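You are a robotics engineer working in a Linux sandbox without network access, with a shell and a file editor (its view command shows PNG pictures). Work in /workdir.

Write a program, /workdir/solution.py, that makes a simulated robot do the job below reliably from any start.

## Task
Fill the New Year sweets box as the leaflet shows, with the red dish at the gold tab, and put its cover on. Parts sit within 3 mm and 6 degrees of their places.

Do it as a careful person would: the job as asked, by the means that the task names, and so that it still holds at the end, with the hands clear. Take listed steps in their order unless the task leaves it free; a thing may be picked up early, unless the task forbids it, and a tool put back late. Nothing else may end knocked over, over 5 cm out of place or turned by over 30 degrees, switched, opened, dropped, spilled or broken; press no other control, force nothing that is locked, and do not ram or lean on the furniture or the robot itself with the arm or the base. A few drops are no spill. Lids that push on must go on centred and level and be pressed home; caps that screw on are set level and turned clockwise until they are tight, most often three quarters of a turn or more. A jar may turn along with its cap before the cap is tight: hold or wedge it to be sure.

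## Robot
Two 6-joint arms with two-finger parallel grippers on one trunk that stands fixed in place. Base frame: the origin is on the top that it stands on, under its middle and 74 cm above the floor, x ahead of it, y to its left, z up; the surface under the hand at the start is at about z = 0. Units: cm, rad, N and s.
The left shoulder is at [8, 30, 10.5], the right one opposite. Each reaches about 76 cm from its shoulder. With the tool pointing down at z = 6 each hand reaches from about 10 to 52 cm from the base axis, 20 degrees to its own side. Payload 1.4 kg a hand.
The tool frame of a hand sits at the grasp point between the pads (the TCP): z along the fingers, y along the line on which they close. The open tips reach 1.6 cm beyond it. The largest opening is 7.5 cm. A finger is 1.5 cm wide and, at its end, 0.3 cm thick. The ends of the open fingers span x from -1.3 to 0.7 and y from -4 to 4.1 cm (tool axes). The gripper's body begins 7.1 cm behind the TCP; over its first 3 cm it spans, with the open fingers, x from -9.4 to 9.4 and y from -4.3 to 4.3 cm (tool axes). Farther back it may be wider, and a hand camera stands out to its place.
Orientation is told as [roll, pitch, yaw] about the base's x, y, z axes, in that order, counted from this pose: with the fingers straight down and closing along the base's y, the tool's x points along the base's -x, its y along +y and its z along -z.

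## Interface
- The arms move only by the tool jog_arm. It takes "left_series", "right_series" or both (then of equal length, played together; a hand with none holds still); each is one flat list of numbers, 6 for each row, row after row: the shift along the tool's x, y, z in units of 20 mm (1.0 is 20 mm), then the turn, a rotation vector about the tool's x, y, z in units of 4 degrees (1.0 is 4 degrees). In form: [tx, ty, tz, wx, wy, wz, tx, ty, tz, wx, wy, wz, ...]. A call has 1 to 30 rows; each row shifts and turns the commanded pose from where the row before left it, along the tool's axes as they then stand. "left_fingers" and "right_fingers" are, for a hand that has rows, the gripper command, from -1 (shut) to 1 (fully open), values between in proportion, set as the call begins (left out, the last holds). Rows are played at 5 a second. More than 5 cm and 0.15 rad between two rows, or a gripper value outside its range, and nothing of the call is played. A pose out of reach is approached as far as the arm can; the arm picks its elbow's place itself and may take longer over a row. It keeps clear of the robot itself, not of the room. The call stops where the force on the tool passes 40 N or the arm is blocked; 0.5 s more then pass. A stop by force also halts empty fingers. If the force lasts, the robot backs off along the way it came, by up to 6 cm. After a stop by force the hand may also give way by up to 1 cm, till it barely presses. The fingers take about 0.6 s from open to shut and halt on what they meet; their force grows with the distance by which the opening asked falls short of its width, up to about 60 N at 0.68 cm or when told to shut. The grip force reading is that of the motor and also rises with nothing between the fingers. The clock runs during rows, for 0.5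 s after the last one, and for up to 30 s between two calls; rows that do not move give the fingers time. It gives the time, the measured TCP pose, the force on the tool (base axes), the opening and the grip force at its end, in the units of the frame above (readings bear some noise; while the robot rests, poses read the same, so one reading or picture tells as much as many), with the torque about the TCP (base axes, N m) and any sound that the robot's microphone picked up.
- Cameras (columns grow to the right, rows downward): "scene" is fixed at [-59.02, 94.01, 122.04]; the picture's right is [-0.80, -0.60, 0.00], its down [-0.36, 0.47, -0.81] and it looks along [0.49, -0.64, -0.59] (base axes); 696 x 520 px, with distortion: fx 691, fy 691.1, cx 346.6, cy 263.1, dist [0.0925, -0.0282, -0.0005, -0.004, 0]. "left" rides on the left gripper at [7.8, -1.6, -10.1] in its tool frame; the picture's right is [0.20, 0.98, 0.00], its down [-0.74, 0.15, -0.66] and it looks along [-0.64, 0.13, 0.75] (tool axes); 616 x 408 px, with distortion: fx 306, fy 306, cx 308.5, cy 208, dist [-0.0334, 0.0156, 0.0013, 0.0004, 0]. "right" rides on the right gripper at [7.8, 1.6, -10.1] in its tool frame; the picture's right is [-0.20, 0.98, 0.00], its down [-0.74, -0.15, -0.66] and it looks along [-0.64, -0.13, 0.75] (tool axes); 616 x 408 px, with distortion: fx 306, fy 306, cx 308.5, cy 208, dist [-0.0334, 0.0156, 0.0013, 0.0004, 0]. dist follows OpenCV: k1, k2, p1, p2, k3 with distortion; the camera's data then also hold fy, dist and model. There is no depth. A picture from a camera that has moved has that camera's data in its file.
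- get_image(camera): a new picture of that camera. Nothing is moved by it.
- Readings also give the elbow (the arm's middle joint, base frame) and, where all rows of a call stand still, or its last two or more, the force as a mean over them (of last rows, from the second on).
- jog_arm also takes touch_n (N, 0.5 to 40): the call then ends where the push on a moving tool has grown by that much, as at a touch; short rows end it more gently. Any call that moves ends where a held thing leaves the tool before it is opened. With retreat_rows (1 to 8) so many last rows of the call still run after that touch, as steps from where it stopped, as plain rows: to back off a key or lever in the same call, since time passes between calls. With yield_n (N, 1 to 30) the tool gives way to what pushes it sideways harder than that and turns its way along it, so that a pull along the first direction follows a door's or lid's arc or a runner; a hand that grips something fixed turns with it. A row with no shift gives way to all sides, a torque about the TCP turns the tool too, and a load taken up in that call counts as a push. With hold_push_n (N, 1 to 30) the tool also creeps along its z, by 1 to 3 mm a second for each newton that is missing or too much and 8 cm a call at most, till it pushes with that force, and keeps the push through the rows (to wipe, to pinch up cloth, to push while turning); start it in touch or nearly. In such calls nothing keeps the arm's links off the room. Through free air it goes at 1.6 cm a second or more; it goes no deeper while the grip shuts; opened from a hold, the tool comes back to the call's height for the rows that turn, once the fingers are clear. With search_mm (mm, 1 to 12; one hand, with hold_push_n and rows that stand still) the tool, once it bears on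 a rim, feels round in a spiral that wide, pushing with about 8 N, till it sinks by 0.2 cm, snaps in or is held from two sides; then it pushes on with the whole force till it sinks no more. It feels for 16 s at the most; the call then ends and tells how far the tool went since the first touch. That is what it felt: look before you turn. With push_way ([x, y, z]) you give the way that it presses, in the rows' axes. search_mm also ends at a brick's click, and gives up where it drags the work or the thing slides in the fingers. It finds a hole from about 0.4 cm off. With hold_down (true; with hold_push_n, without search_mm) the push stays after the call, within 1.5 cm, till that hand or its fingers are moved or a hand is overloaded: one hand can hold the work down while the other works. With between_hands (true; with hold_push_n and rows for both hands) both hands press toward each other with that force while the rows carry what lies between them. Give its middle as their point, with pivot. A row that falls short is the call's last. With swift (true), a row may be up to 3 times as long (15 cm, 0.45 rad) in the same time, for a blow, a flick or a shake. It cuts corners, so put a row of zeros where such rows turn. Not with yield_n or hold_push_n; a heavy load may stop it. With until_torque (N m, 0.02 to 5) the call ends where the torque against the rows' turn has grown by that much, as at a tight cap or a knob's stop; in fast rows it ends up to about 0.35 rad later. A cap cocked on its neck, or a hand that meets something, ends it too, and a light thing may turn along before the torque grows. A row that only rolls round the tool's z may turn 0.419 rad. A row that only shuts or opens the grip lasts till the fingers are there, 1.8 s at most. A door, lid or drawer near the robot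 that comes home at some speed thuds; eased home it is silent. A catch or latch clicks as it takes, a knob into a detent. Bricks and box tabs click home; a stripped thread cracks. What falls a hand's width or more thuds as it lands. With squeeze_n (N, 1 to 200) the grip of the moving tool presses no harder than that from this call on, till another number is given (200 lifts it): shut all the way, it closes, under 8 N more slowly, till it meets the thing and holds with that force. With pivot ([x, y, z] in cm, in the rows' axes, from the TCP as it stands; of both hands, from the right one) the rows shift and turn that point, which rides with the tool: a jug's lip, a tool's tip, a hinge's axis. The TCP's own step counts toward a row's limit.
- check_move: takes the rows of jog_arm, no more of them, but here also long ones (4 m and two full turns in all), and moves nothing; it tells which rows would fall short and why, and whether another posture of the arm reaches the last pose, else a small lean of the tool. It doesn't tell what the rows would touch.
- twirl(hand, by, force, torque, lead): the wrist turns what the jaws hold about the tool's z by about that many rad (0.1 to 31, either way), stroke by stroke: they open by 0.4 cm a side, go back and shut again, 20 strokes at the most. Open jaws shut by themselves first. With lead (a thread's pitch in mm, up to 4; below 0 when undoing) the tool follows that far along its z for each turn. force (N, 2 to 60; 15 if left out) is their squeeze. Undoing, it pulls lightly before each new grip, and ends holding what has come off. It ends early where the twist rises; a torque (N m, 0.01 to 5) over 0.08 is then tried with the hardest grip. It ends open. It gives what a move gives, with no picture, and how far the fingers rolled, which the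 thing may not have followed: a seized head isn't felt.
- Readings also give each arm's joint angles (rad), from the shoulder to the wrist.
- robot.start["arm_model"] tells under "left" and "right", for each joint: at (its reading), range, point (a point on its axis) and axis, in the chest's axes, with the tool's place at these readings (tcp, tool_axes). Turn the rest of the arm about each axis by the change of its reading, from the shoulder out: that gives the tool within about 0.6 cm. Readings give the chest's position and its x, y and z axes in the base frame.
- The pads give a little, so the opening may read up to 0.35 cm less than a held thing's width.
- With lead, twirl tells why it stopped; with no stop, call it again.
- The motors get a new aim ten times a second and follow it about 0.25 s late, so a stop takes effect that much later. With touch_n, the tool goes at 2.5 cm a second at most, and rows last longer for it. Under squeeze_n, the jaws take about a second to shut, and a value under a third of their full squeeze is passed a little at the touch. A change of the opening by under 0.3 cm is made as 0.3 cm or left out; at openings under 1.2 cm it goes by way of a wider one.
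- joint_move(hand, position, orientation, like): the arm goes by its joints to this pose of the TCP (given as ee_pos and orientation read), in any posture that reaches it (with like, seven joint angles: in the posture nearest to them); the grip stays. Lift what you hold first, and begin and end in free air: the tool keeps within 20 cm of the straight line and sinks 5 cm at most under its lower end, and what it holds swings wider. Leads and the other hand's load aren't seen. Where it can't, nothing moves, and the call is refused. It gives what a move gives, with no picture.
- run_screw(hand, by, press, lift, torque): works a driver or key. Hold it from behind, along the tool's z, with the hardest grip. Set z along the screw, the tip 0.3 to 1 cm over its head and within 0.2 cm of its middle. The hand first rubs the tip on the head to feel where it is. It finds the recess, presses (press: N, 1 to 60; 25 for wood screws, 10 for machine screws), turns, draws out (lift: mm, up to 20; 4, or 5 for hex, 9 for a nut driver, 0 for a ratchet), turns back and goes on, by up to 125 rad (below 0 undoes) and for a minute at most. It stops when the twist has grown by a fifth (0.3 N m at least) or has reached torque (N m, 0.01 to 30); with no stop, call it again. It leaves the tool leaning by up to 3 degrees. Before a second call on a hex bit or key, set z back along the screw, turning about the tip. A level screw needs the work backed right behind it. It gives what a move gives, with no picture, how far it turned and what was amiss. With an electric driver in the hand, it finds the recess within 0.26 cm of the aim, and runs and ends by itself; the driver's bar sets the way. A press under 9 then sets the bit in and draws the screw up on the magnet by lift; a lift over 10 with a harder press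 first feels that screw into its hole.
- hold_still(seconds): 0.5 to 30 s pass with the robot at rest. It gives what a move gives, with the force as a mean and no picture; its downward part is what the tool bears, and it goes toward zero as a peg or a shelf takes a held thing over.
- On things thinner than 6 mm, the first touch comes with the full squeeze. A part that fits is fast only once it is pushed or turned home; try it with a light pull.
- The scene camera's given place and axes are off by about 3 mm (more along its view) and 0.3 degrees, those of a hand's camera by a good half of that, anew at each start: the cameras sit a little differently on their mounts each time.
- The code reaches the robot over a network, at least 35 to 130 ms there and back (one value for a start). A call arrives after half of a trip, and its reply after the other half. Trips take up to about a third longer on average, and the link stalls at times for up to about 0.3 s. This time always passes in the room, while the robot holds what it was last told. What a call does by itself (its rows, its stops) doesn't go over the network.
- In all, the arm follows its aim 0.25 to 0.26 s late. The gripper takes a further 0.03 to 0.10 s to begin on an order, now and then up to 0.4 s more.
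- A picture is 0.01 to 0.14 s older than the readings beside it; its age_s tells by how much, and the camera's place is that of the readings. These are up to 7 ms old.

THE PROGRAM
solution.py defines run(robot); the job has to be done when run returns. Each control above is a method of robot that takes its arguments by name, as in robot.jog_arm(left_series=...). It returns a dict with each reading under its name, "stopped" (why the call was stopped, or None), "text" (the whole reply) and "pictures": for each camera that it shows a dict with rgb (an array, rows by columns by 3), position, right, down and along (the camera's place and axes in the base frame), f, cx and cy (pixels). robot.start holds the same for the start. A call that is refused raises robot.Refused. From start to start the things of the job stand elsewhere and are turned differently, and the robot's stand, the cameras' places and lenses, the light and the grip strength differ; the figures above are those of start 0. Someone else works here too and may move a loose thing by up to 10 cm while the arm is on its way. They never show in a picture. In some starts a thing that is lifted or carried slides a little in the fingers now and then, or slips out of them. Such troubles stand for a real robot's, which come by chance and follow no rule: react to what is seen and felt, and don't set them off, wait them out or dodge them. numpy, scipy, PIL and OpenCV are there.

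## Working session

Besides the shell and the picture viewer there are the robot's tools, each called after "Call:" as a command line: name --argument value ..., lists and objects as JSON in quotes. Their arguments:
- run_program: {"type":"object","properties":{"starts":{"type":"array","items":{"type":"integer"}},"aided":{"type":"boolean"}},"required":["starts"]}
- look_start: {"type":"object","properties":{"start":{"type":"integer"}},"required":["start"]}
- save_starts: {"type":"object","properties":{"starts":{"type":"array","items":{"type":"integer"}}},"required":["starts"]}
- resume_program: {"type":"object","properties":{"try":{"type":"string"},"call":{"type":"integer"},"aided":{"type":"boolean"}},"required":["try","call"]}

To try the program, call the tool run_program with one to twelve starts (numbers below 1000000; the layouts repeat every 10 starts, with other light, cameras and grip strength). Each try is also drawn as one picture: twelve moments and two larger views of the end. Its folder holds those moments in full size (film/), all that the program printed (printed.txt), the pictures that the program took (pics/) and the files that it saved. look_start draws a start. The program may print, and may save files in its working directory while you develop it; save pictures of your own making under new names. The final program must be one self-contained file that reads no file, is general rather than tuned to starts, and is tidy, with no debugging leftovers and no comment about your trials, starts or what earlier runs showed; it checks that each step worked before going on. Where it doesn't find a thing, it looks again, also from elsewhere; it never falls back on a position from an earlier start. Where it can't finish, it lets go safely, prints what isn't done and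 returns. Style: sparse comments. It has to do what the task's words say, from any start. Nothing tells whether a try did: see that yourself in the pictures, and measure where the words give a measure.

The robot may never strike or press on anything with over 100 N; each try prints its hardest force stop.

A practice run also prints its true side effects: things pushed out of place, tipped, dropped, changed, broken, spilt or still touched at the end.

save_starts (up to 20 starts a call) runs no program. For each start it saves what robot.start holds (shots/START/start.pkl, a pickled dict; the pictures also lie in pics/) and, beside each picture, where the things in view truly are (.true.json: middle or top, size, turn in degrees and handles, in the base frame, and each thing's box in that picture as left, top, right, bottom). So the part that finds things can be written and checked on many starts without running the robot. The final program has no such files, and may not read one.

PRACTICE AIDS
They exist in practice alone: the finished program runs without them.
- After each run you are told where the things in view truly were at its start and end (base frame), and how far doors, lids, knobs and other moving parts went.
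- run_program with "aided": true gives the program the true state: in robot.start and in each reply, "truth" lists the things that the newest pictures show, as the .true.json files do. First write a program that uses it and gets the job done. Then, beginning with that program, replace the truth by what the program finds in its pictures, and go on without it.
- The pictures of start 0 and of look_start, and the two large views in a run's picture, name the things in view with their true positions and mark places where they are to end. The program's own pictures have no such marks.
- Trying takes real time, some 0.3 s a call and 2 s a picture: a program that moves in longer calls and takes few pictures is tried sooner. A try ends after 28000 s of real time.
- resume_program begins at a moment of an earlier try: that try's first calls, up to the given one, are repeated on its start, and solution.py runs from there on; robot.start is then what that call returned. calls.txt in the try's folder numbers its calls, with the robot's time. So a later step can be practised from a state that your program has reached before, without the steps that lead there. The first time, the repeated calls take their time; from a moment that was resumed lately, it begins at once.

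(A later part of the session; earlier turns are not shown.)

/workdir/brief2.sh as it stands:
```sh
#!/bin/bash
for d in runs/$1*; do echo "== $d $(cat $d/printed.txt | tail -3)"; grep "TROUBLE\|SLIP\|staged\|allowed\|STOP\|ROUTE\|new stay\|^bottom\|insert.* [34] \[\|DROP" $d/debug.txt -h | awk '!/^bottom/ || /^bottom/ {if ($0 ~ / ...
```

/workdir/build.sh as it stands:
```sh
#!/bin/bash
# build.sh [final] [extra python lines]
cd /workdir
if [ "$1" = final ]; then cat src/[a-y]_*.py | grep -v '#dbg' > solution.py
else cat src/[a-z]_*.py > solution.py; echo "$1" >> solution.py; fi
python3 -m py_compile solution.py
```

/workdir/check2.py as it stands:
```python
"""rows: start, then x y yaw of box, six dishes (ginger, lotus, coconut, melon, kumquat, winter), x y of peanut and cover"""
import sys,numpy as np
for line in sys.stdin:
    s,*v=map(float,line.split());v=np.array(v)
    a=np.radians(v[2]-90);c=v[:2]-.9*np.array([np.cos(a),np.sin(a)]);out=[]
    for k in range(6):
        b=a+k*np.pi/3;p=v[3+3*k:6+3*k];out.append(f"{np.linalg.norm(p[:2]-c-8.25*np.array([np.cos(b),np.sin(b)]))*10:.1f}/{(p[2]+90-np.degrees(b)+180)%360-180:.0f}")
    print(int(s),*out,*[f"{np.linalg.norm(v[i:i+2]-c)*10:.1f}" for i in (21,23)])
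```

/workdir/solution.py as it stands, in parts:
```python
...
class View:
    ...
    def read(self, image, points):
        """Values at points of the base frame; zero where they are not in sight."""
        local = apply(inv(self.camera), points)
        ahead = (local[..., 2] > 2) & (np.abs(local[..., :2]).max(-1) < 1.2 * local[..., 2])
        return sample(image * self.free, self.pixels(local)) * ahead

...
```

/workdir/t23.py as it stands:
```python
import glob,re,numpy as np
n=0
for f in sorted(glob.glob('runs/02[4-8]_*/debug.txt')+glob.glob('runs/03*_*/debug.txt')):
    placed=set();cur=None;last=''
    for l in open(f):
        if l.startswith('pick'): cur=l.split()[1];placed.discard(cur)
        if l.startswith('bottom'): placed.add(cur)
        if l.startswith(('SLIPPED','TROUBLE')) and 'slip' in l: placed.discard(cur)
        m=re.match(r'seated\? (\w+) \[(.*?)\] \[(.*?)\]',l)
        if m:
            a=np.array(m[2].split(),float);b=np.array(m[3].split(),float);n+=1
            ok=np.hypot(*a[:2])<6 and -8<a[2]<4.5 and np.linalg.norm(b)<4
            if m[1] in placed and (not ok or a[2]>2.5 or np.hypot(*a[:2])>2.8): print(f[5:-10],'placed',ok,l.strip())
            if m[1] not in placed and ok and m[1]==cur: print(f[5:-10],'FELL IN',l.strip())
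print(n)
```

Call:
run_program --starts '[20055,31133,31100,31111,31122,31144,31166,31177,31188,31199]'

```text
start 20055: the program ran to its end; ended at 789 s after 583 calls; force stops 0; side effects: none; picture: runs/038_start20055/film.png
truly, at the start (base frame, cm): lacquer sweets box middle [29.1, -25.0, 1.5], turned -86.0 degrees; ginger dish middle [29.8, -63.4, 1.6], turned -84.0 degrees; lotus seed dish middle [42.2, -48.6, 1.6], turned -86.0 degrees; coconut dish middle [20.0, -47.0, 1.6], turned -87.0 degrees; melon seed dish middle [47.3, -72.9, 1.6], turned 23.0 degrees; kumquat dish middle [15.4, -62.9, 1.6], turned -131.0 degrees; winter melon dish middle [30.2, -47.2, 1.6], turned -92.0 degrees; peanut dish middle [50.0, -18.0, 2.5], turned -92.0 degrees; sweets box cover middle [36.3, 12.1, 4.2], turned -67.0 degrees
truly, at the end (base frame, cm): lacquer sweets box middle [29.1, -25.0, 1.5], turned -86.0 degrees; ginger dish middle [21.7, -25.6, 2.6], turned 93.0 degrees; lotus seed dish middle [26.4, -32.3, 2.6], turned 154.0 degrees; coconut dish middle [34.5, -31.9, 2.6], turned -146.0 degrees; melon seed dish middle [38.3, -24.5, 2.6], turned -86.0 degrees; kumquat dish middle [33.6, -17.6, 2.6], turned -26.0 degrees; winter melon dish middle [25.4, -18.1, 2.6], turned 34.0 degrees; peanut dish middle [29.9, -25.0, 3.5], turned -94.0 degrees; sweets box cover middle [30.0, -25.0, 5.2], turned -90.0 degrees; leaflet middle [65.7, -27.8, 13.3], turned -90.0 degrees; folded pink t-shirt middle [25.3, 90.7, 5.2], turned -90.0 degrees; folded white t-shirt middle [26.0, 90.7, 3.1], turned -89.0 degrees; folded blue t-shirt middle [24.7, 91.3, 1.0], turned -91.0 degrees
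Trying the blue part again: it has slipped out of the fingers.
Trying the blue part again: there is no way to it.
Trying the blue part again: there is no way to it.
Trying the yellow part again: it has slipped out of the fingers.
Trying the cover part again: it has slipped out of the fingers.
Trying the cover part again: it has slipped out of the fingers.
Trying the cover part again: it has slipped out of the fingers.

start 31133: the program ran to its end; ended at 571 s after 449 calls; force stops 0; side effects: none; picture: runs/038_start31133/film.png
truly, at the start (base frame, cm): lacquer sweets box middle [29.1, -21.5, 1.5], turned -88.0 degrees; ginger dish middle [31.1, -72.0, 1.6], turned 84.0 degrees; lotus seed dish middle [45.9, -47.5, 1.6], turned -104.0 degrees; coconut dish middle [10.6, -46.8, 1.6], turned 34.0 degrees; melon seed dish middle [60.5, -60.1, 1.6], turned 11.0 degrees; kumquat dish middle [8.1, -65.8, 1.6], turned 144.0 degrees; winter melon dish middle [31.4, -52.1, 1.6], turned -83.0 degrees; peanut dish middle [49.9, -10.9, 2.5], turned -87.0 degrees; sweets box cover middle [36.0, 12.7, 4.2], turned 72.0 degrees; leaflet middle [65.7, -26.6, 13.3], turned -90.0 degrees
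truly, at the end (base frame, cm): lacquer sweets box middle [29.1, -21.5, 1.5], turned -88.0 degrees; ginger dish middle [21.7, -21.7, 2.6], turned 92.0 degrees; lotus seed dish middle [26.2, -28.8, 2.6], turned 152.0 degrees; coconut dish middle [34.3, -28.5, 2.6], turned -148.0 degrees; melon seed dish middle [38.3, -21.1, 2.6], turned -87.0 degrees; kumquat dish middle [33.8, -14.1, 2.6], turned -28.0 degrees; winter melon dish middle [25.5, -14.5, 2.6], turned 32.0 degrees; peanut dish middle [30.0, -21.5, 3.5], turned -87.0 degrees; sweets box cover middle [29.9, -21.5, 5.2], turned 37.0 degrees; leaflet middle [65.7, -26.6, 13.3], turned -90.0 degrees; folded pink t-shirt middle [25.3, 90.7, 5.2], turned -90.0 degrees; folded white t-shirt middle [26.0, 90.7, 3.1], turned -89.0 degrees; folded blue t-shirt middle [24.7, 91.3, 1.0], turned -91.0 degrees
Trying the yellow part again: it has slipped out of the fingers.
Trying the yellow part again: it has slipped out of the fingers.
Trying the yellow part again: it has slipped out of the fingers.

start 31100: the program ran to its end; ended at 534 s after 422 calls; force stops 0; side effects: none; picture: runs/038_start31100/film.png
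truly, at the start (base frame, cm): lacquer sweets box middle [29.0, -21.0, 1.5], turned -87.0 degrees; ginger dish middle [29.8, -64.0, 1.6], turned -102.0 degrees; lotus seed dish middle [47.0, -45.7, 1.6], turned 178.0 degrees; coconut dish middle [17.7, -42.3, 1.6], turned -175.0 degrees; melon seed dish middle [46.6, -62.1, 1.6], turned 4.0 degrees; kumquat dish middle [4.6, -59.8, 1.6], turned -125.0 degrees; winter melon dish middle [33.2, -43.4, 1.6], turned -106.0 degrees; peanut dish middle [50.0, -9.0, 2.5], turned -89.0 degrees; sweets box cover middle [28.5, 11.9, 4.2], turned -177.0 degrees
truly, at the end (base frame, cm): lacquer sweets box middle [29.0, -21.0, 1.5], turned -87.0 degrees; ginger dish middle [21.6, -21.4, 2.6], turned 93.0 degrees; lotus seed dish middle [26.0, -28.3, 2.6], turned 153.0 degrees; coconut dish middle [34.3, -28.0, 2.6], turned -147.0 degrees; melon seed dish middle [38.2, -20.7, 2.6], turned -87.0 degrees; kumquat dish middle [33.6, -13.6, 2.6], turned -27.0 degrees; winter melon dish middle [25.3, -14.0, 2.6], turned 33.0 degrees; peanut dish middle [29.9, -21.1, 3.5], turned -138.0 degrees; sweets box cover middle [29.9, -21.0, 5.2], turned 145.0 degrees; leaflet middle [65.2, -28.0, 13.3], turned -90.0 degrees; folded pink t-shirt middle [25.3, 90.7, 5.2], turned -90.0 degrees; folded white t-shirt middle [26.0, 90.7, 3.1], turned -89.0 degrees; folded blue t-shirt middle [24.7, 91.3, 1.0], turned -91.0 degrees
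Trying the blue part again: it has slipped out of the fingers.
Trying the green part again: it has slipped out of the fingers.
Trying the purple part again: it has slipped out of the fingers.

start 31111: the program ran to its end; ended at 603 s after 470 calls; force stops 0; side effects: none; picture: runs/038_start31111/film.png
truly, at the start (base frame, cm): lacquer sweets box middle [26.9, -24.2, 1.5], turned -92.0 degrees; ginger dish middle [30.6, -61.7, 1.6], turned -86.0 degrees; lotus seed dish middle [45.1, -50.0, 1.6], turned -109.0 degrees; coconut dish middle [20.7, -46.0, 1.6], turned -95.0 degrees; melon seed dish middle [48.2, -69.8, 1.6], turned 66.0 degrees; kumquat dish middle [14.1, -59.9, 1.6], turned 5.0 degrees; winter melon dish middle [31.1, -45.8, 1.6], turned -91.0 degrees; peanut dish middle [48.8, -4.1, 2.5], turned -74.0 degrees; sweets box cover middle [42.0, 17.3, 4.2], turned -6.0 degrees
truly, at the end (base frame, cm): lacquer sweets box middle [26.9, -24.2, 1.5], turned -92.0 degrees; ginger dish middle [19.4, -24.1, 2.6], turned 89.0 degrees; lotus seed dish middle [23.5, -31.4, 2.6], turned 149.0 degrees; coconut dish middle [31.6, -31.5, 2.6], turned -152.0 degrees; melon seed dish middle [36.1, -24.4, 2.6], turned -91.0 degrees; kumquat dish middle [32.0, -17.2, 2.6], turned -32.0 degrees; winter melon dish middle [23.8, -17.0, 2.6], turned 29.0 degrees; peanut dish middle [27.8, -24.4, 3.5], turned -89.0 degrees; sweets box cover middle [27.7, -24.4, 5.2], turned -38.0 degrees; leaflet middle [65.9, -26.4, 13.3], turned -92.0 degrees; folded pink t-shirt middle [25.3, 90.7, 5.2], turned -90.0 degrees; folded white t-shirt middle [26.0, 90.7, 3.1], turned -89.0 degrees; folded blue t-shirt middle [24.7, 91.3, 1.0],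 turned -91.0 degrees
Trying the blue part again: it has slipped out of the fingers.
Trying the green part again: it has slipped out of the fingers.

start 31122: the program ran to its end; ended at 524 s after 410 calls; force stops 0; side effects: none; picture: runs/038_start31122/film.png
truly, at the start (base frame, cm): lacquer sweets box middle [26.2, -24.2, 1.5], turned -90.0 degrees; ginger dish middle [28.9, -62.8, 1.6], turned 76.0 degrees; lotus seed dish middle [51.2, -55.6, 1.6], turned -16.0 degrees; coconut dish middle [7.1, -50.7, 1.6], turned -115.0 degrees; melon seed dish middle [55.6, -70.9, 1.6], turned -70.0 degrees; kumquat dish middle [7.1, -65.7, 1.6], turned -98.0 degrees; winter melon dish middle [35.3, -45.7, 1.6], turned -80.0 degrees; peanut dish middle [48.9, -14.8, 2.5], turned -88.0 degrees; sweets box cover middle [35.3, 10.8, 4.2], turned 175.0 degrees
truly, at the end (base frame, cm): lacquer sweets box middle [26.2, -24.2, 1.5], turned -90.0 degrees; ginger dish middle [18.9, -24.3, 2.6], turned 90.0 degrees; lotus seed dish middle [23.0, -31.5, 2.6], turned 151.0 degrees; coconut dish middle [31.2, -31.4, 2.6], turned -150.0 degrees; melon seed dish middle [35.3, -24.3, 2.6], turned -90.0 degrees; kumquat dish middle [31.2, -17.2, 2.6], turned -30.0 degrees; winter melon dish middle [23.0, -17.2, 2.6], turned 30.0 degrees; peanut dish middle [27.1, -24.3, 3.5], turned -85.0 degrees; sweets box cover middle [27.1, -24.3, 5.2], turned 139.0 degrees; leaflet middle [65.9, -25.0, 13.3], turned -90.0 degrees; folded pink t-shirt middle [25.3, 90.7, 5.2], turned -90.0 degrees; folded white t-shirt middle [26.0, 90.7, 3.1], turned -89.0 degrees; folded blue t-shirt middle [24.7, 91.3, 1.0], turned -91.0 degrees
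Trying the red part again: it has slipped out of the fingers.
Trying the blue part again: it has slipped out of the fingers.

start 31144: the program ran to its end; ended at 775 s after 591 calls; force stops 0; side effects: none; picture: runs/038_start31144/film.png
truly, at the start (base frame, cm): lacquer sweets box middle [29.7, -23.9, 1.5], turned -178.0 degrees; ginger dish middle [30.3, -64.0, 1.6], turned -89.0 degrees; lotus seed dish middle [46.0, -49.6, 1.6], turned -109.0 degrees; coconut dish middle [17.8, -52.4, 1.6], turned 11.0 degrees; melon seed dish middle [50.6, -64.3, 1.6], turned -156.0 degrees; kumquat dish middle [14.7, -64.8, 1.6], turned -152.0 degrees; winter melon dish middle [34.5, -50.7, 1.6], turned -88.0 degrees; peanut dish middle [50.3, -14.0, 2.5], turned -86.0 degrees; sweets box cover middle [39.3, 10.4, 4.2], turned -71.0 degrees
truly, at the end (base frame, cm): lacquer sweets box middle [29.7, -23.9, 1.5], turned -178.0 degrees; ginger dish middle [29.4, -16.6, 2.6], turned 2.0 degrees; lotus seed dish middle [22.5, -20.9, 2.6], turned 62.0 degrees; coconut dish middle [22.7, -29.2, 2.6], turned 122.0 degrees; melon seed dish middle [29.9, -33.2, 2.6], turned -178.0 degrees; kumquat dish middle [36.9, -28.7, 2.6], turned -118.0 degrees; winter melon dish middle [36.7, -20.5, 2.6], turned -58.0 degrees; peanut dish middle [29.7, -24.9, 3.5], turned -88.0 degrees; sweets box cover middle [29.8, -24.9, 5.2], turned -118.0 degrees; leaflet middle [66.2, -28.8, 13.3], turned -90.0 degrees; folded pink t-shirt middle [25.3, 90.7, 5.2], turned -90.0 degrees; folded white t-shirt middle [26.0, 90.7, 3.1], turned -89.0 degrees; folded blue t-shirt middle [24.7, 91.3, 1.0], turned -91.0 degrees
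Trying the blue part again: it has slipped out of the fingers.
Trying the pink part again: it has slipped out of the fingers.
Trying the white part again: it has slipped out of the fingers.
Trying the white part again: it has slipped out of the fingers.
Trying the yellow part again: it has slipped out of the fingers.
Trying the purple part again: it has slipped out of the fingers.
Trying the purple part again: it has slipped out of the fingers.
Trying the cover part again: it has slipped out of the fingers.

start 31166: the program ran to its end; ended at 650 s after 484 calls; force stops 0; side effects: none; picture: runs/038_start31166/film.png
truly, at the start (base frame, cm): lacquer sweets box middle [27.9, -20.6, 1.5], turned -84.0 degrees; ginger dish middle [26.9, -67.1, 1.6], turned 134.0 degrees; lotus seed dish middle [44.9, -49.2, 1.6], turned 70.0 degrees; coconut dish middle [10.6, -47.2, 1.6], turned 38.0 degrees; melon seed dish middle [57.7, -63.8, 1.6], turned -33.0 degrees; kumquat dish middle [6.2, -61.8, 1.6], turned -177.0 degrees; winter melon dish middle [31.8, -52.0, 1.6], turned -89.0 degrees; peanut dish middle [49.5, -12.2, 2.5], turned -82.0 degrees; sweets box cover middle [38.4, 16.2, 4.2], turned 102.0 degrees
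truly, at the end (base frame, cm): lacquer sweets box middle [27.8, -20.6, 1.5], turned -84.0 degrees; ginger dish middle [20.5, -21.4, 2.6], turned 97.0 degrees; lotus seed dish middle [25.4, -28.1, 2.6], turned 157.0 degrees; coconut dish middle [33.6, -27.1, 2.6], turned -143.0 degrees; melon seed dish middle [37.0, -19.5, 2.6], turned -83.0 degrees; kumquat dish middle [32.0, -12.8, 2.6], turned -24.0 degrees; winter melon dish middle [23.8, -13.9, 2.6], turned 37.0 degrees; peanut dish middle [28.8, -20.5, 3.5], turned -81.0 degrees; sweets box cover middle [28.7, -20.6, 5.2], turned 76.0 degrees; leaflet middle [65.9, -23.3, 13.3], turned -91.0 degrees; folded pink t-shirt middle [25.3, 90.7, 5.2], turned -90.0 degrees; folded white t-shirt middle [26.0, 90.7, 3.1], turned -89.0 degrees; folded blue t-shirt middle [24.7, 91.3, 1.0], turned -91.0 degrees
Trying the blue part again: it has slipped out of the fingers.
Trying the blue part again: it has slipped out of the fingers.
Trying the green part again: it has slipped out of the fingers.
Trying the yellow part again: it has slipped out of the fingers.
Trying the yellow part again: it has slipped out of the fingers.

start 31177: the program ran to its end; ended at 750 s after 573 calls; force stops 0; side effects: none; picture: runs/038_start31177/film.png
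truly, at the start (base frame, cm): lacquer sweets box middle [30.3, -24.3, 1.5], turned -91.0 degrees; ginger dish middle [22.9, -74.8, 1.6], turned -14.0 degrees; lotus seed dish middle [45.2, -47.2, 1.6], turned -91.0 degrees; coconut dish middle [20.3, -46.0, 1.6], turned -99.0 degrees; melon seed dish middle [41.5, -64.5, 1.6], turned -88.0 degrees; kumquat dish middle [11.4, -60.4, 1.6], turned -19.0 degrees; winter melon dish middle [31.0, -50.1, 1.6], turned -91.0 degrees; peanut dish middle [50.3, -12.8, 2.5], turned -93.0 degrees; sweets box cover middle [38.3, 9.4, 4.2], turned -82.0 degrees
truly, at the end (base frame, cm): lacquer sweets box middle [30.3, -24.3, 1.5], turned -91.0 degrees; ginger dish middle [23.0, -24.2, 2.6], turned 89.0 degrees; lotus seed dish middle [26.9, -31.5, 2.6], turned 149.0 degrees; coconut dish middle [35.2, -31.7, 2.6], turned -151.0 degrees; melon seed dish middle [39.5, -24.4, 2.6], turned -91.0 degrees; kumquat dish middle [35.5, -17.3, 2.6], turned -31.0 degrees; winter melon dish middle [27.1, -17.1, 2.6], turned 29.0 degrees; peanut dish middle [31.1, -24.4, 3.5], turned -105.0 degrees; sweets box cover middle [31.2, -24.4, 5.2], turned -165.0 degrees; leaflet middle [66.0, -23.6, 13.3], turned -90.0 degrees; folded pink t-shirt middle [25.3, 90.7, 5.2], turned -90.0 degrees; folded white t-shirt middle [26.0, 90.7, 3.1], turned -89.0 degrees; folded blue t-shirt middle [24.7, 91.3, 1.0], turned -91.0 degrees
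Trying the pink part again: it has slipped out of the fingers.
Trying the cover part again: it has slipped out of the fingers.
Trying the cover part again: it has slipped out of the fingers.
Trying the cover part again: it has slipped out of the fingers.

start 31188: the program ran to its end; ended at 760 s after 571 calls; force stops 0; side effects: none; picture: runs/038_start31188/film.png
truly, at the start (base frame, cm): lacquer sweets box middle [26.1, -22.7, 1.5], turned 179.0 degrees; ginger dish middle [28.9, -63.1, 1.6], turned -75.0 degrees; lotus seed dish middle [48.7, -45.9, 1.6], turned 72.0 degrees; coconut dish middle [15.6, -48.3, 1.6], turned -98.0 degrees; melon seed dish middle [44.2, -65.6, 1.6], turned 77.0 degrees; kumquat dish middle [11.2, -67.9, 1.6], turned 42.0 degrees; winter melon dish middle [30.7, -45.6, 1.6], turned -68.0 degrees; peanut dish middle [49.5, -14.1, 2.5], turned -92.0 degrees; sweets box cover middle [41.9, 15.9, 4.2], turned -117.0 degrees; leaflet middle [65.7, -26.3, 13.3], turned -90.0 degrees
truly, at the end (base frame, cm): lacquer sweets box middle [26.1, -22.7, 1.5], turned 179.0 degrees; ginger dish middle [26.2, -15.5, 2.6], turned -1.0 degrees; lotus seed dish middle [19.0, -19.5, 2.6], turned 59.0 degrees; coconut dish middle [18.9, -27.7, 2.6], turned 119.0 degrees; melon seed dish middle [26.0, -32.0, 2.6], turned 180.0 degrees; kumquat dish middle [33.2, -28.0, 2.6], turned -121.0 degrees; winter melon dish middle [33.3, -19.6, 2.6], turned -61.0 degrees; peanut dish middle [26.0, -23.8, 3.5], turned -94.0 degrees; sweets box cover middle [26.0, -23.8, 5.2], turned -149.0 degrees; leaflet middle [65.7, -26.3, 13.3], turned -90.0 degrees; folded pink t-shirt middle [25.3, 90.7, 5.2], turned -90.0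 degrees; folded white t-shirt middle [26.0, 90.7, 3.1], turned -89.0 degrees; folded blue t-shirt middle [24.7, 91.3, 1.0], turned -91.0 degrees
Trying the red part again: it has slipped out of the fingers.
Trying the red part again: it has slipped out of the fingers.
Trying the blue part again: it has slipped out of the fingers.
Trying the yellow part again: it has slipped out of the fingers.
Trying the yellow part again: it has slipped out of the fingers.

start 31199: the program ran to its end; ended at 524 s after 408 calls; force stops 0; side effects: none; picture: runs/038_start31199/film.png
truly, at the start (base frame, cm): lacquer sweets box middle [27.5, -21.4, 1.5], turned -89.0 degrees; ginger dish middle [30.6, -63.4, 1.6], turned -85.0 degrees; lotus seed dish middle [46.8, -45.7, 1.6], turned 81.0 degrees; coconut dish middle [17.7, -43.2, 1.6], turned 30.0 degrees; melon seed dish middle [44.5, -60.6, 1.6], turned -176.0 degrees; kumquat dish middle [12.8, -64.8, 1.6], turned -23.0 degrees; winter melon dish middle [33.4, -46.3, 1.6], turned -89.0 degrees; peanut dish middle [49.1, -15.3, 2.5], turned -83.0 degrees; sweets box cover middle [36.7, 12.7, 4.2], turned -175.0 degrees
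truly, at the end (base frame, cm): lacquer sweets box middle [27.5, -21.4, 1.5], turned -89.0 degrees; ginger dish middle [20.2, -21.7, 2.6], turned 91.0 degrees; lotus seed dish middle [24.3, -28.6, 2.6], turned 151.0 degrees; coconut dish middle [32.7, -28.5, 2.6], turned -149.0 degrees; melon seed dish middle [36.8, -21.2, 2.6], turned -89.0 degrees; kumquat dish middle [32.4, -14.3, 2.6], turned -29.0 degrees; winter melon dish middle [24.2, -14.4, 2.6], turned 31.0 degrees; peanut dish middle [28.5, -21.5, 3.5], turned -81.0 degrees; sweets box cover middle [28.4, -21.4, 5.2], turned 153.0 degrees; leaflet middle [66.0, -19.7, 13.3], turned -90.0 degrees; folded pink t-shirt middle [25.3, 90.7, 5.2], turned -90.0 degrees; folded white t-shirt middle [26.0, 90.7, 3.1], turned -89.0 degrees; folded blue t-shirt middle [24.7, 91.3, 1.0], turned -91.0 degrees
Trying the red part again: it has slipped out of the fingers.
```

```bash
cd /workdir && python3 check2.py <<'E'
20055 29.1 -25.0 -86 21.7 -25.6 93 26.4 -32.3 154 34.5 -31.9 -146 38.3 -24.5 -86 33.6 -17.6 -26 25.4 -18.1 34 29.9 -25.0 30.0 -25.0
31133 29.1 -21.5 -88 21.7 -21.7 92 26.2 -28.8 152 34.3 -28.5 -148 38.3 -21.1 -87 33.8 -14.1 -28 25.5 -14.5 32 30.0 -21.5 29.9 -21.5
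31100 29.0 -21.0 -87 21.6 -21.4 93 26.0 -28.3 153 34.3 -28.0 -147 38.2 -20.7 -87 33.6 -13.6 -27 25.3 -14.0 33 29.9 -21.1 29.9 -21.0
31111 26.9 -24.2 -92 19.4 -24.1 89 23.5 -31.4 149 31.6 -31.5 -152 36.1 -24.4 -91 32.0 -17.2 -32 23.8 -17.0 29 27.8 -24.4 27.7 -24.4
31122 26.2 -24.2 -90 18.9 -24.3 90 23.0 -31.5 151 31.2 -31.4 -150 35.3 -24.3 -90 31.2 -17.2 -30 23.0 -17.2 30 27.1 -24.3 27.1 -24.3
31144 29.7 -23.9 -178 29.4 -16.6 2 22.5 -20.9 62 22.7 -29.2 122 29.9 -33.2 -178 36.9 -28.7 -118 36.7 -20.5 -58 29.7 -24.9 29.8 -24.9
31166 27.8 -20.6 -84 20.5 -21.4 97 25.4 -28.1 157 33.6 -27.1 -143 37.0 -19.5 -83 32.0 -12.8 -24 23.8 -13.9 37 28.8 -20.5 28.7 -20.6
31177 30.3 -24.3 -91 23.0 -24.2 89 26.9 -31.5 149 35.2 -31.7 -151 39.5 -24.4 -91 35.5 -17.3 -31 27.1 -17.1 29 31.1 -24.4 31.2 -24.4
31188 26.1 -22.7 179 26.2 -15.5 -1 19.0 -19.5 59 18.9 -27.7 119 26.0 -32.0 180 33.2 -28.0 -121 33.3 -19.6 -61 26.0 -23.8 26.0 -23.8
31199 27.5 -21.4 -89 20.2 -21.7 91 24.3 -28.6 151 32.7 -28.5 -149 36.8 -21.2 -89 32.4 -14.3 -29 24.2 -14.4 31 28.5 -21.5 28.4 -21.4
E
python3 t23.py | grep "03[78]"; ./brief2.sh 038_start20055 | grep -v staged | cut -c1-170
```

```text
20055 1.1/-1 0.6/0 1.7/0 1.6/0 0.8/0 0.2/-0 1.2 0.6
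31133 0.8/0 0.9/0 0.8/0 1.0/1 1.1/0 1.3/0 0.3 1.0
31100 0.6/0 1.5/0 1.6/0 1.9/0 0.4/0 1.1/0 1.5 0.5
31111 2.2/1 1.9/1 0.7/0 1.3/1 1.7/0 1.4/1 1.7 2.0
31122 1.1/0 1.6/1 0.6/0 1.1/0 1.5/0 1.5/0 1.0 1.0
31144 0.6/0 0.6/0 0.5/0 2.0/0 1.2/0 0.8/0 1.1 1.2
31166 0.3/1 0.8/1 1.0/1 1.8/1 1.8/0 0.8/1 1.1 0.9
31177 0.6/0 1.2/0 1.7/0 0.8/0 0.8/0 1.0/0 1.3 0.8
31188 1.5/0 1.5/0 1.1/0 1.6/1 1.6/0 0.0/0 2.2 2.2
31199 1.8/0 1.0/0 0.7/0 1.6/0 1.3/0 1.0/0 1.5 0.2
037_start20033 FELL IN seated? cover [-1.58 -0.92 -0.34] [ 0.09 -0.21  0.  ]
037_start20033 FELL IN seated? cover [-1.72 -1.02 -0.47] [ 0.07 -0.12  0.  ]
037_start20044 FELL IN seated? cover [ 0.29 -0.22 -0.36] [0.24 0.   0.  ]
037_start20044 FELL IN seated? cover [ 0.55 -0.26 -0.53] [ 0.27 -0.06 -0.  ]
037_start20077 FELL IN seated? cover [-0.04 -0.78 -0.44] [ 0.16 -0.16  0.  ]
037_start20077 FELL IN seated? cover [ 0.33 -0.84 -0.39] [ 0.1  -0.18  0.  ]
038_start20055 FELL IN seated? cover [-1.85  0.98 -0.52] [ 0.1  -0.18  0.  ]
038_start20055 FELL IN seated? cover [-1.44  0.82 -0.36] [ 0.11 -0.12 -0.  ]
038_start31100 FELL IN seated? green [0.87 0.6  0.2 ] [ 0.09 -0.03 -0.11]
038_start31100 FELL IN seated? green [ 0.77  0.57 -0.08] [-0.01  0.04 -0.34]
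038_start31188 placed True seated? green [0.55 1.32 2.6 ] [ 0.24 -0.89  0.31]
038_start31188 placed True seated? green [0.85 1.6  3.55] [-0.48 -0.29  0.14]
038_start31188 placed True seated? green [0.74 1.44 3.26] [ 0.21  0.83 -0.54]
== runs/038_start20055 Trying the cover part again: it has slipped out of the fingers.
Trying the cover part again: it has slipped out of the fingers.
Trying the cover part again: it has slipped out of the fingers.
DROP at [ 23.98 -45.88  10.58]
SLIPPED blue it has slipped out of the fingers
NO ROUTE [ 18.29 -37.72   7.16]
TROUBLE blue there is no way to it
NO ROUTE [ 17.92 -42.97   8.18]
TROUBLE blue there is no way to it
DROP at [ 35.08 -26.23  10.57]
SLIPPED yellow it has slipped out of the fingers
DROP at [36.83 -3.31 16.18]
SLIPPED cover it has slipped out of the fingers
DROP at [ 29.09 -24.27  17.4 ]
SLIPPED cover it has slipped out of the fingers
DROP at [ 25.53 -45.32  17.55]
SLIPPED cover it has slipped out of the fingers
```

```bash
cd /workdir && ./build.sh final && mkdir -p old/src_039 && cp src/*.py old/src_039/ && cp solution.py old/solution_039.py && wc solution.py && grep -n '.\{126,\}' solution.py; grep -n -i "debug\|dbg\|log_view\|pickle\|open(\|truth\|start [0-9]" solution.py; python3 -m pyflakes solution.py 2>&1 | head; python3 - <<'E'
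import ast,collections,re
s=open('/workdir/solution.py').read();t=ast.parse(s)
names=[n.name for n in ast.walk(t) if isinstance(n,(ast.FunctionDef,ast.ClassDef))]
names+=[x.id for n in t.body if isinstance(n,ast.Assign) for tt in n.targets for x in ast.walk(tt) if isinstance(x,ast.Name)]
names+=[n.attr for n in ast.walk(t) if isinstance(n,ast.Attribute) and isinstance(n.ctx,ast.Store)]
for n in sorted(set(names)):
    if len(re.findall(r'\b'+n+r'\b',s))<2: print('unused',n)
E
sed -n '1,312p' solution.py
```

```text
 1657  9968 82411 solution.py
python3.13: No module named pyflakes
unused run
"""Fills the New Year sweets box and puts its cover on. Lengths are in cm, angles in rad."""
import collections
import contextlib
import functools
import itertools
import operator

import cv2
import numpy as np

UP = np.array([0., 0., 1.])
FINGERS_DOWN = np.diag([-1., 1., -1.])
rating = operator.itemgetter(0)


class Trouble(Exception):
    """A step did not work."""


class Slipped(Trouble):
    """The held thing has left the fingers."""


# ---------------------------------------------------------------- geometry

def rotation(vector):
    return cv2.Rodrigues(np.asarray(vector, float))[0]


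def rotation_vector(R):
    return cv2.Rodrigues(np.ascontiguousarray(R))[0].ravel()


def about_z(angle):
    return rotation([0, 0, angle])


def wrap(angle):
    return (angle + np.pi) % (2 * np.pi) - np.pi


def pose(position=(0, 0, 0), R=None):
    T = np.eye(4)
    T[:3, 3] = position
    if R is not None:
        T[:3, :3] = R
    return T


def upright(x, y, yaw, z=0.):
    return pose([x, y, z], about_z(yaw))


def yaw_of(T):
    return np.arctan2(T[1, 0] - T[0, 1], T[0, 0] + T[1, 1])


def lean_of(T):
    return np.arccos(np.clip(T[2, 2], -1, 1))


def raised(T, height, way=UP):
    return pose(height * way) @ T


def inv(T):
    return pose(-T[:3, :3].T @ T[:3, 3], T[:3, :3].T)


def apply(T, points):
    return points @ T[:3, :3].T + T[:3, 3]


def nudged(T, change):
    return T @ pose(change[:3], rotation(change[3:]))


def difference(A, B):
    D = inv(A) @ B
    return np.r_[D[:3, 3], rotation_vector(D[:3, :3])]


def length(vectors):
    return np.linalg.norm(vectors, axis=-1)


def ramp(x, low, high):
    return np.clip((x - low) / (high - low), 0, 1)


def circle(radius, corners=48):
    angles = np.arange(corners) * 2 * np.pi / corners
    return radius * np.c_[np.cos(angles), np.sin(angles)]


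def at_height(points, z):
    return np.concatenate([points, np.full(points.shape[:-1] + (1,), z)], -1)


# ---------------------------------------------------------------- the arm

class Chain:
    """Kinematics. Joints: azimuth, shoulder, elbow, wrist pitch, wrist side tilt, roll."""

    def __init__(self, start, side):
        model, used = start['arm_model'][side], [0, 1, 3, 4, 5, 6]
        chest = np.array(start['chest position'])
        self.home = np.array(model['at'])[used]
        self.limits = np.array(model['range'])[used]
        self.points = p = np.array(model['point'])[used] + chest
        axes = np.array(model['axis'])[used]
        self.axes = a = axes / length(axes)[:, None]
        u, _, vt = np.linalg.svd(np.array(model['tool_axes']).T)
        self.tool = pose(np.array(model['tcp']) + chest, u @ vt)
        wrist = p[5] + a[5] * ((p[4] - p[5]) @ a[5])
        self.wrist = apply(inv(self.tool), wrist)
        self.outward = np.cross(a[1], UP)
        self.links = [self.planar(v) for v in (p[1] - p[0], p[2] - p[1], p[3] - p[2], wrist - p[3])]

    def planar(self, vector):
        return complex(vector[2], vector @ self.outward)

    def frames(self, q):
        motions = [pose(p - R @ p, R) for p, R in zip(self.points, map(rotation, self.axes * (q - self.home)[:, None]))]
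        return list(itertools.accumulate(motions, np.matmul))

    def forward(self, q):
        return self.frames(q)[-1] @ self.tool

    def inverse(self, T):
        wrist = apply(T, self.wrist) - self.points[0]
        azimuth = np.arctan2(wrist[1], wrist[0]) - np.arctan2(self.outward[1], self.outward[0])
        R = about_z(-azimuth) @ T[:3, :3] @ self.tool[:3, :3].T
        pitch_axis, side_axis, roll_axis = self.axes[[1, 4, 5]]
        pointing = R @ roll_axis
        handed = pitch_axis @ np.cross(side_axis, roll_axis)
        side = np.arcsin(np.clip(pitch_axis @ pointing * np.sign(handed), -1, 1))
        side -= np.arctan(pitch_axis @ roll_axis / handed)
        sideways = rotation(side_axis * side)
        pitch = np.angle(self.planar(pointing) / self.planar(sideways @ roll_axis))
        roll = rotation_vector((rotation(pitch_axis * pitch) @ sideways).T @ R) @ roll_axis
        foot, upper, fore, hand = self.links
        span = complex(wrist[2], np.hypot(*wrist[:2])) - foot - hand * np.exp(1j * pitch)
        cosine = (abs(span) ** 2 - abs(upper) ** 2 - abs(fore) ** 2) / (2 * abs(upper) * abs(fore))
        if abs(cosine) > 1:
            return None
        bend = np.arccos(cosine)
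        rise = np.angle(span) - np.angle(abs(upper) + abs(fore) * np.exp(1j * bend))
        shoulder = rise - np.angle(upper)
        elbow = rise + bend - np.angle(fore) - shoulder
        q = self.home + [azimuth * self.axes[0][2], shoulder, elbow, pitch - shoulder - elbow, side, roll]
        middle = self.limits.mean(1)
        return middle + wrap(q - middle)

    def margin(self, q):
        return min((q - self.limits[:, 0]).min(), (self.limits[:, 1] - q).min())


# Sections of a finger in tool axes: z, back x, front x, thickness at the back and at the front.
FINGER = np.array([[1.6, -.5, .9, .25, .25], [-1.27, -2.75, .78, .4, .66],
                   [-5.45, -6.2, .75, .9, 2.4], [-7.1, -9.4, .75, 1.2, 2.4]])
BITE = np.array([-.1, 0, .9])
FULL_OPENING = 7.5
BODY = np.array([*itertools.product((-9.4, -4, 1.5), (-5, 0, 5), (-7.1, -10)),
                 *itertools.product((-11, -4.4, 2), (-4, 4), (-14, -19)),
                 *itertools.product((6.8, 10), (0, 3.4), (-9, -12.5))])


def finger_sections(opening, side):
    return np.array([[[back, side * opening / 2, z], [front, side * opening / 2, z],
                      [front, side * (opening / 2 + thick), z], [back, side * (opening / 2 + thin), z]]
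                     for z, back, front, thin, thick in FINGER])


def finger_tips(opening):
    sections = np.hstack([finger_sections(opening, side)[:2] for side in (1, -1)])
    return np.vstack([sections[0] + (sections[1] - sections[0]) * share for share in (0, .15, .3)])


def hand_points(opening, count=9):
    points = [BODY]
    for side in (1, -1):
        sections = finger_sections(opening, side)
        points += [a + (b - a) * share for a, b in zip(sections, sections[1:]) for share in np.linspace(0, 1, count)]
    return np.vstack(points)


class Arm:
    """Moves one arm. Joint vectors are motor readings; poses are corrected by offsets and shift."""

    def __init__(self, robot, side):
        self.robot, self.side = robot, side
        self.chain = Chain(robot.start, side)
        self.offsets, self.shift, self.lag = np.zeros(6), np.zeros(3), np.zeros(6)
        self.note(robot.start)
        self.aim, self.gripping = self.q, False

    def note(self, reply):
        roll, pitch, yaw = reply[self.side + '_orientation']
        R = about_z(yaw) @ rotation([0, pitch, 0]) @ rotation([roll, 0, 0]) @ FINGERS_DOWN
        self.reading = pose(reply[self.side + '_ee_pos'], R)
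        q = self.chain.inverse(self.reading)
        self.q = np.array(reply[self.side + '_joint angles'])[[0, 1, 3, 4, 5, 6]] if q is None else q
        self.opening, self.support = reply[self.side + '_opening'], reply[self.side + '_wrist_force'][2]

    @property
    def base(self):
        return self.chain.points[0][:2] + self.shift[:2]

    def polar(self, point):
        x, y = point[:2] - self.base
        return np.hypot(x, y), np.arctan2(y, x)

    def cartesian(self, radius, azimuth, z):
        return np.r_[self.base + radius * np.array([np.cos(azimuth), np.sin(azimuth)]), z]

    def inward(self, T):
        return -about_z(self.polar(T[:3, 3])[1])[:, 0]

    def tool(self, q=None):
        return pose(self.shift) @ self.chain.forward((self.q if q is None else q) + self.offsets)

    def joints(self, T, margin=.03):
        q = self.chain.inverse(pose(-self.shift) @ T)
        if q is None or self.chain.margin(q - self.offsets) < margin:
            return None
        return q - self.offsets

    def series(self, path, start):
        poses = [self.chain.forward(q) for q in [start, *path]]
        steps = np.array([difference(a, b) for a, b in zip(poses, poses[1:])])
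        return {self.side + '_series': (steps / ([2] * 3 + [np.radians(4)] * 3)).ravel().tolist()}

    def can_follow(self, path):
        coarse = path[::-1][::len(path) // 30 + 1][::-1]
        return 'every row is in reach' in self.robot.check_move(**self.series(coarse, self.aim))

    def play(self, path, pace=3., **options):
        """Follows the joint vectors and comes to rest. Returns False if the arm was stopped or fell short."""
        rows = []
        for a, b in zip([self.aim, *path], path):
            step = difference(self.chain.forward(a), self.chain.forward(b))
            count = int(max(length(step[:3]) / pace, length(step[3:]) / .125, np.abs(b - a).max() / .125)) + 1
            rows += [a + (b - a) * (i + 1) / count for i in range(count)]
        rows.append(rows[-1])
        for first in range(0, len(rows), 30):
            part = rows[first:first + 30]
            reply = self.robot.jog_arm(**self.series(part, self.aim), **options)
            self.note(reply)
            stopped = reply['stopped'] or any('out of reach' in key for key in reply)
            self.aim = self.q if stopped else part[-1]
            if self.gripping and (self.opening < .08 or 'left the tool' in (reply['stopped'] or '')):
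                raise Slipped('it has slipped out of the fingers')
            if stopped:
                return False
        return True

    def grip(self, opening):
        self.gripping = False
        if abs(opening - self.opening) > .15:
            self.play([self.aim] * 4, **{self.side + '_fingers': 2 * opening / FULL_OPENING - 1})
        self.gripping = opening == 0

    def reach(self, T):
        q = self.joints(T, .005)
        if q is None:
            raise Trouble('a pose is out of reach')
        return q

    def arrive(self, T, tolerance=.08, tries=4):
        """Comes down on T, every joint always from the same side, so that friction's lag repeats and is learnt."""
        q = self.reach(T)
        run_up = self.reach(raised(T, .8)) - q
        run_up[1:4] = np.sign(run_up[1:4]) * np.maximum(np.abs(run_up[1:4]), .018)
        run_up[[0, 4, 5]] = .016
        for _ in range(tries):
            if not self.play([q + run_up - self.lag] * 2 + [q - self.lag]):
                return False
            miss = self.tool()[:3, 3] - T[:3, 3]
            self.lag = np.clip(self.lag + .75 * (self.q - q), -.06, .06)
            if length(miss * [1, 1, .4]) < tolerance:
                break
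        return True

    def lower(self, T, step=.8, way=UP):
        """Goes down to T in short steps, or until it bears on something. Returns how far above T the tool stayed."""
        height, in_air = (self.tool() - T)[:3, 3] @ way, self.support
        for rest in [*np.linspace(height, 0, int(abs(height) / step) + 2)[1:], 0, 0]:
            goal = raised(T, rest, way)
            q = self.reach(goal)
            free = self.play([q - self.lag], pace=.5)
            miss, bearing = (self.tool() - goal)[2, 3], self.support - in_air > 2.5
            if not free or miss > (.35 if bearing else 1.) or rest == 0 and (bearing or miss < .25):
                break
            self.lag = self.lag + (.4 if rest else .7) * (self.q - q)
        return (self.tool() - T)[:3, 3] @ way

    def rise(self, height, way=UP):
        start = self.tool()
        path = [self.joints(raised(start, h, way), .005) for h in np.linspace(0, height, int(height) + 2)[1:]]
        path = list(itertools.takewhile(lambda q: q is not None, path))
        return bool(path) and self.play([q - self.lag * [1, 0, 0, 0, 1, 1] for q in path])


# ---------------------------------------------------------------- the things of the job

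SECTORS = ('red', 'green', 'blue', 'yellow', 'white', 'pink')  # anticlockwise from the tab, as on the leaflet
STEPS = ('red', 'blue', 'green', 'pink', 'white', 'yellow', 'purple', 'cover')
FLOOR, FLANGE, DIVIDER, BOX_WALL = .97, 1.06, 2.16, 3.
DISH_HEIGHT, DISH_FILL, DISH_WALL, DISH_CHAMFER, DISH_CENTRE = 3.2, 1.5, .3, .43, 8.25

AWAY, FACING = -1, 1
```

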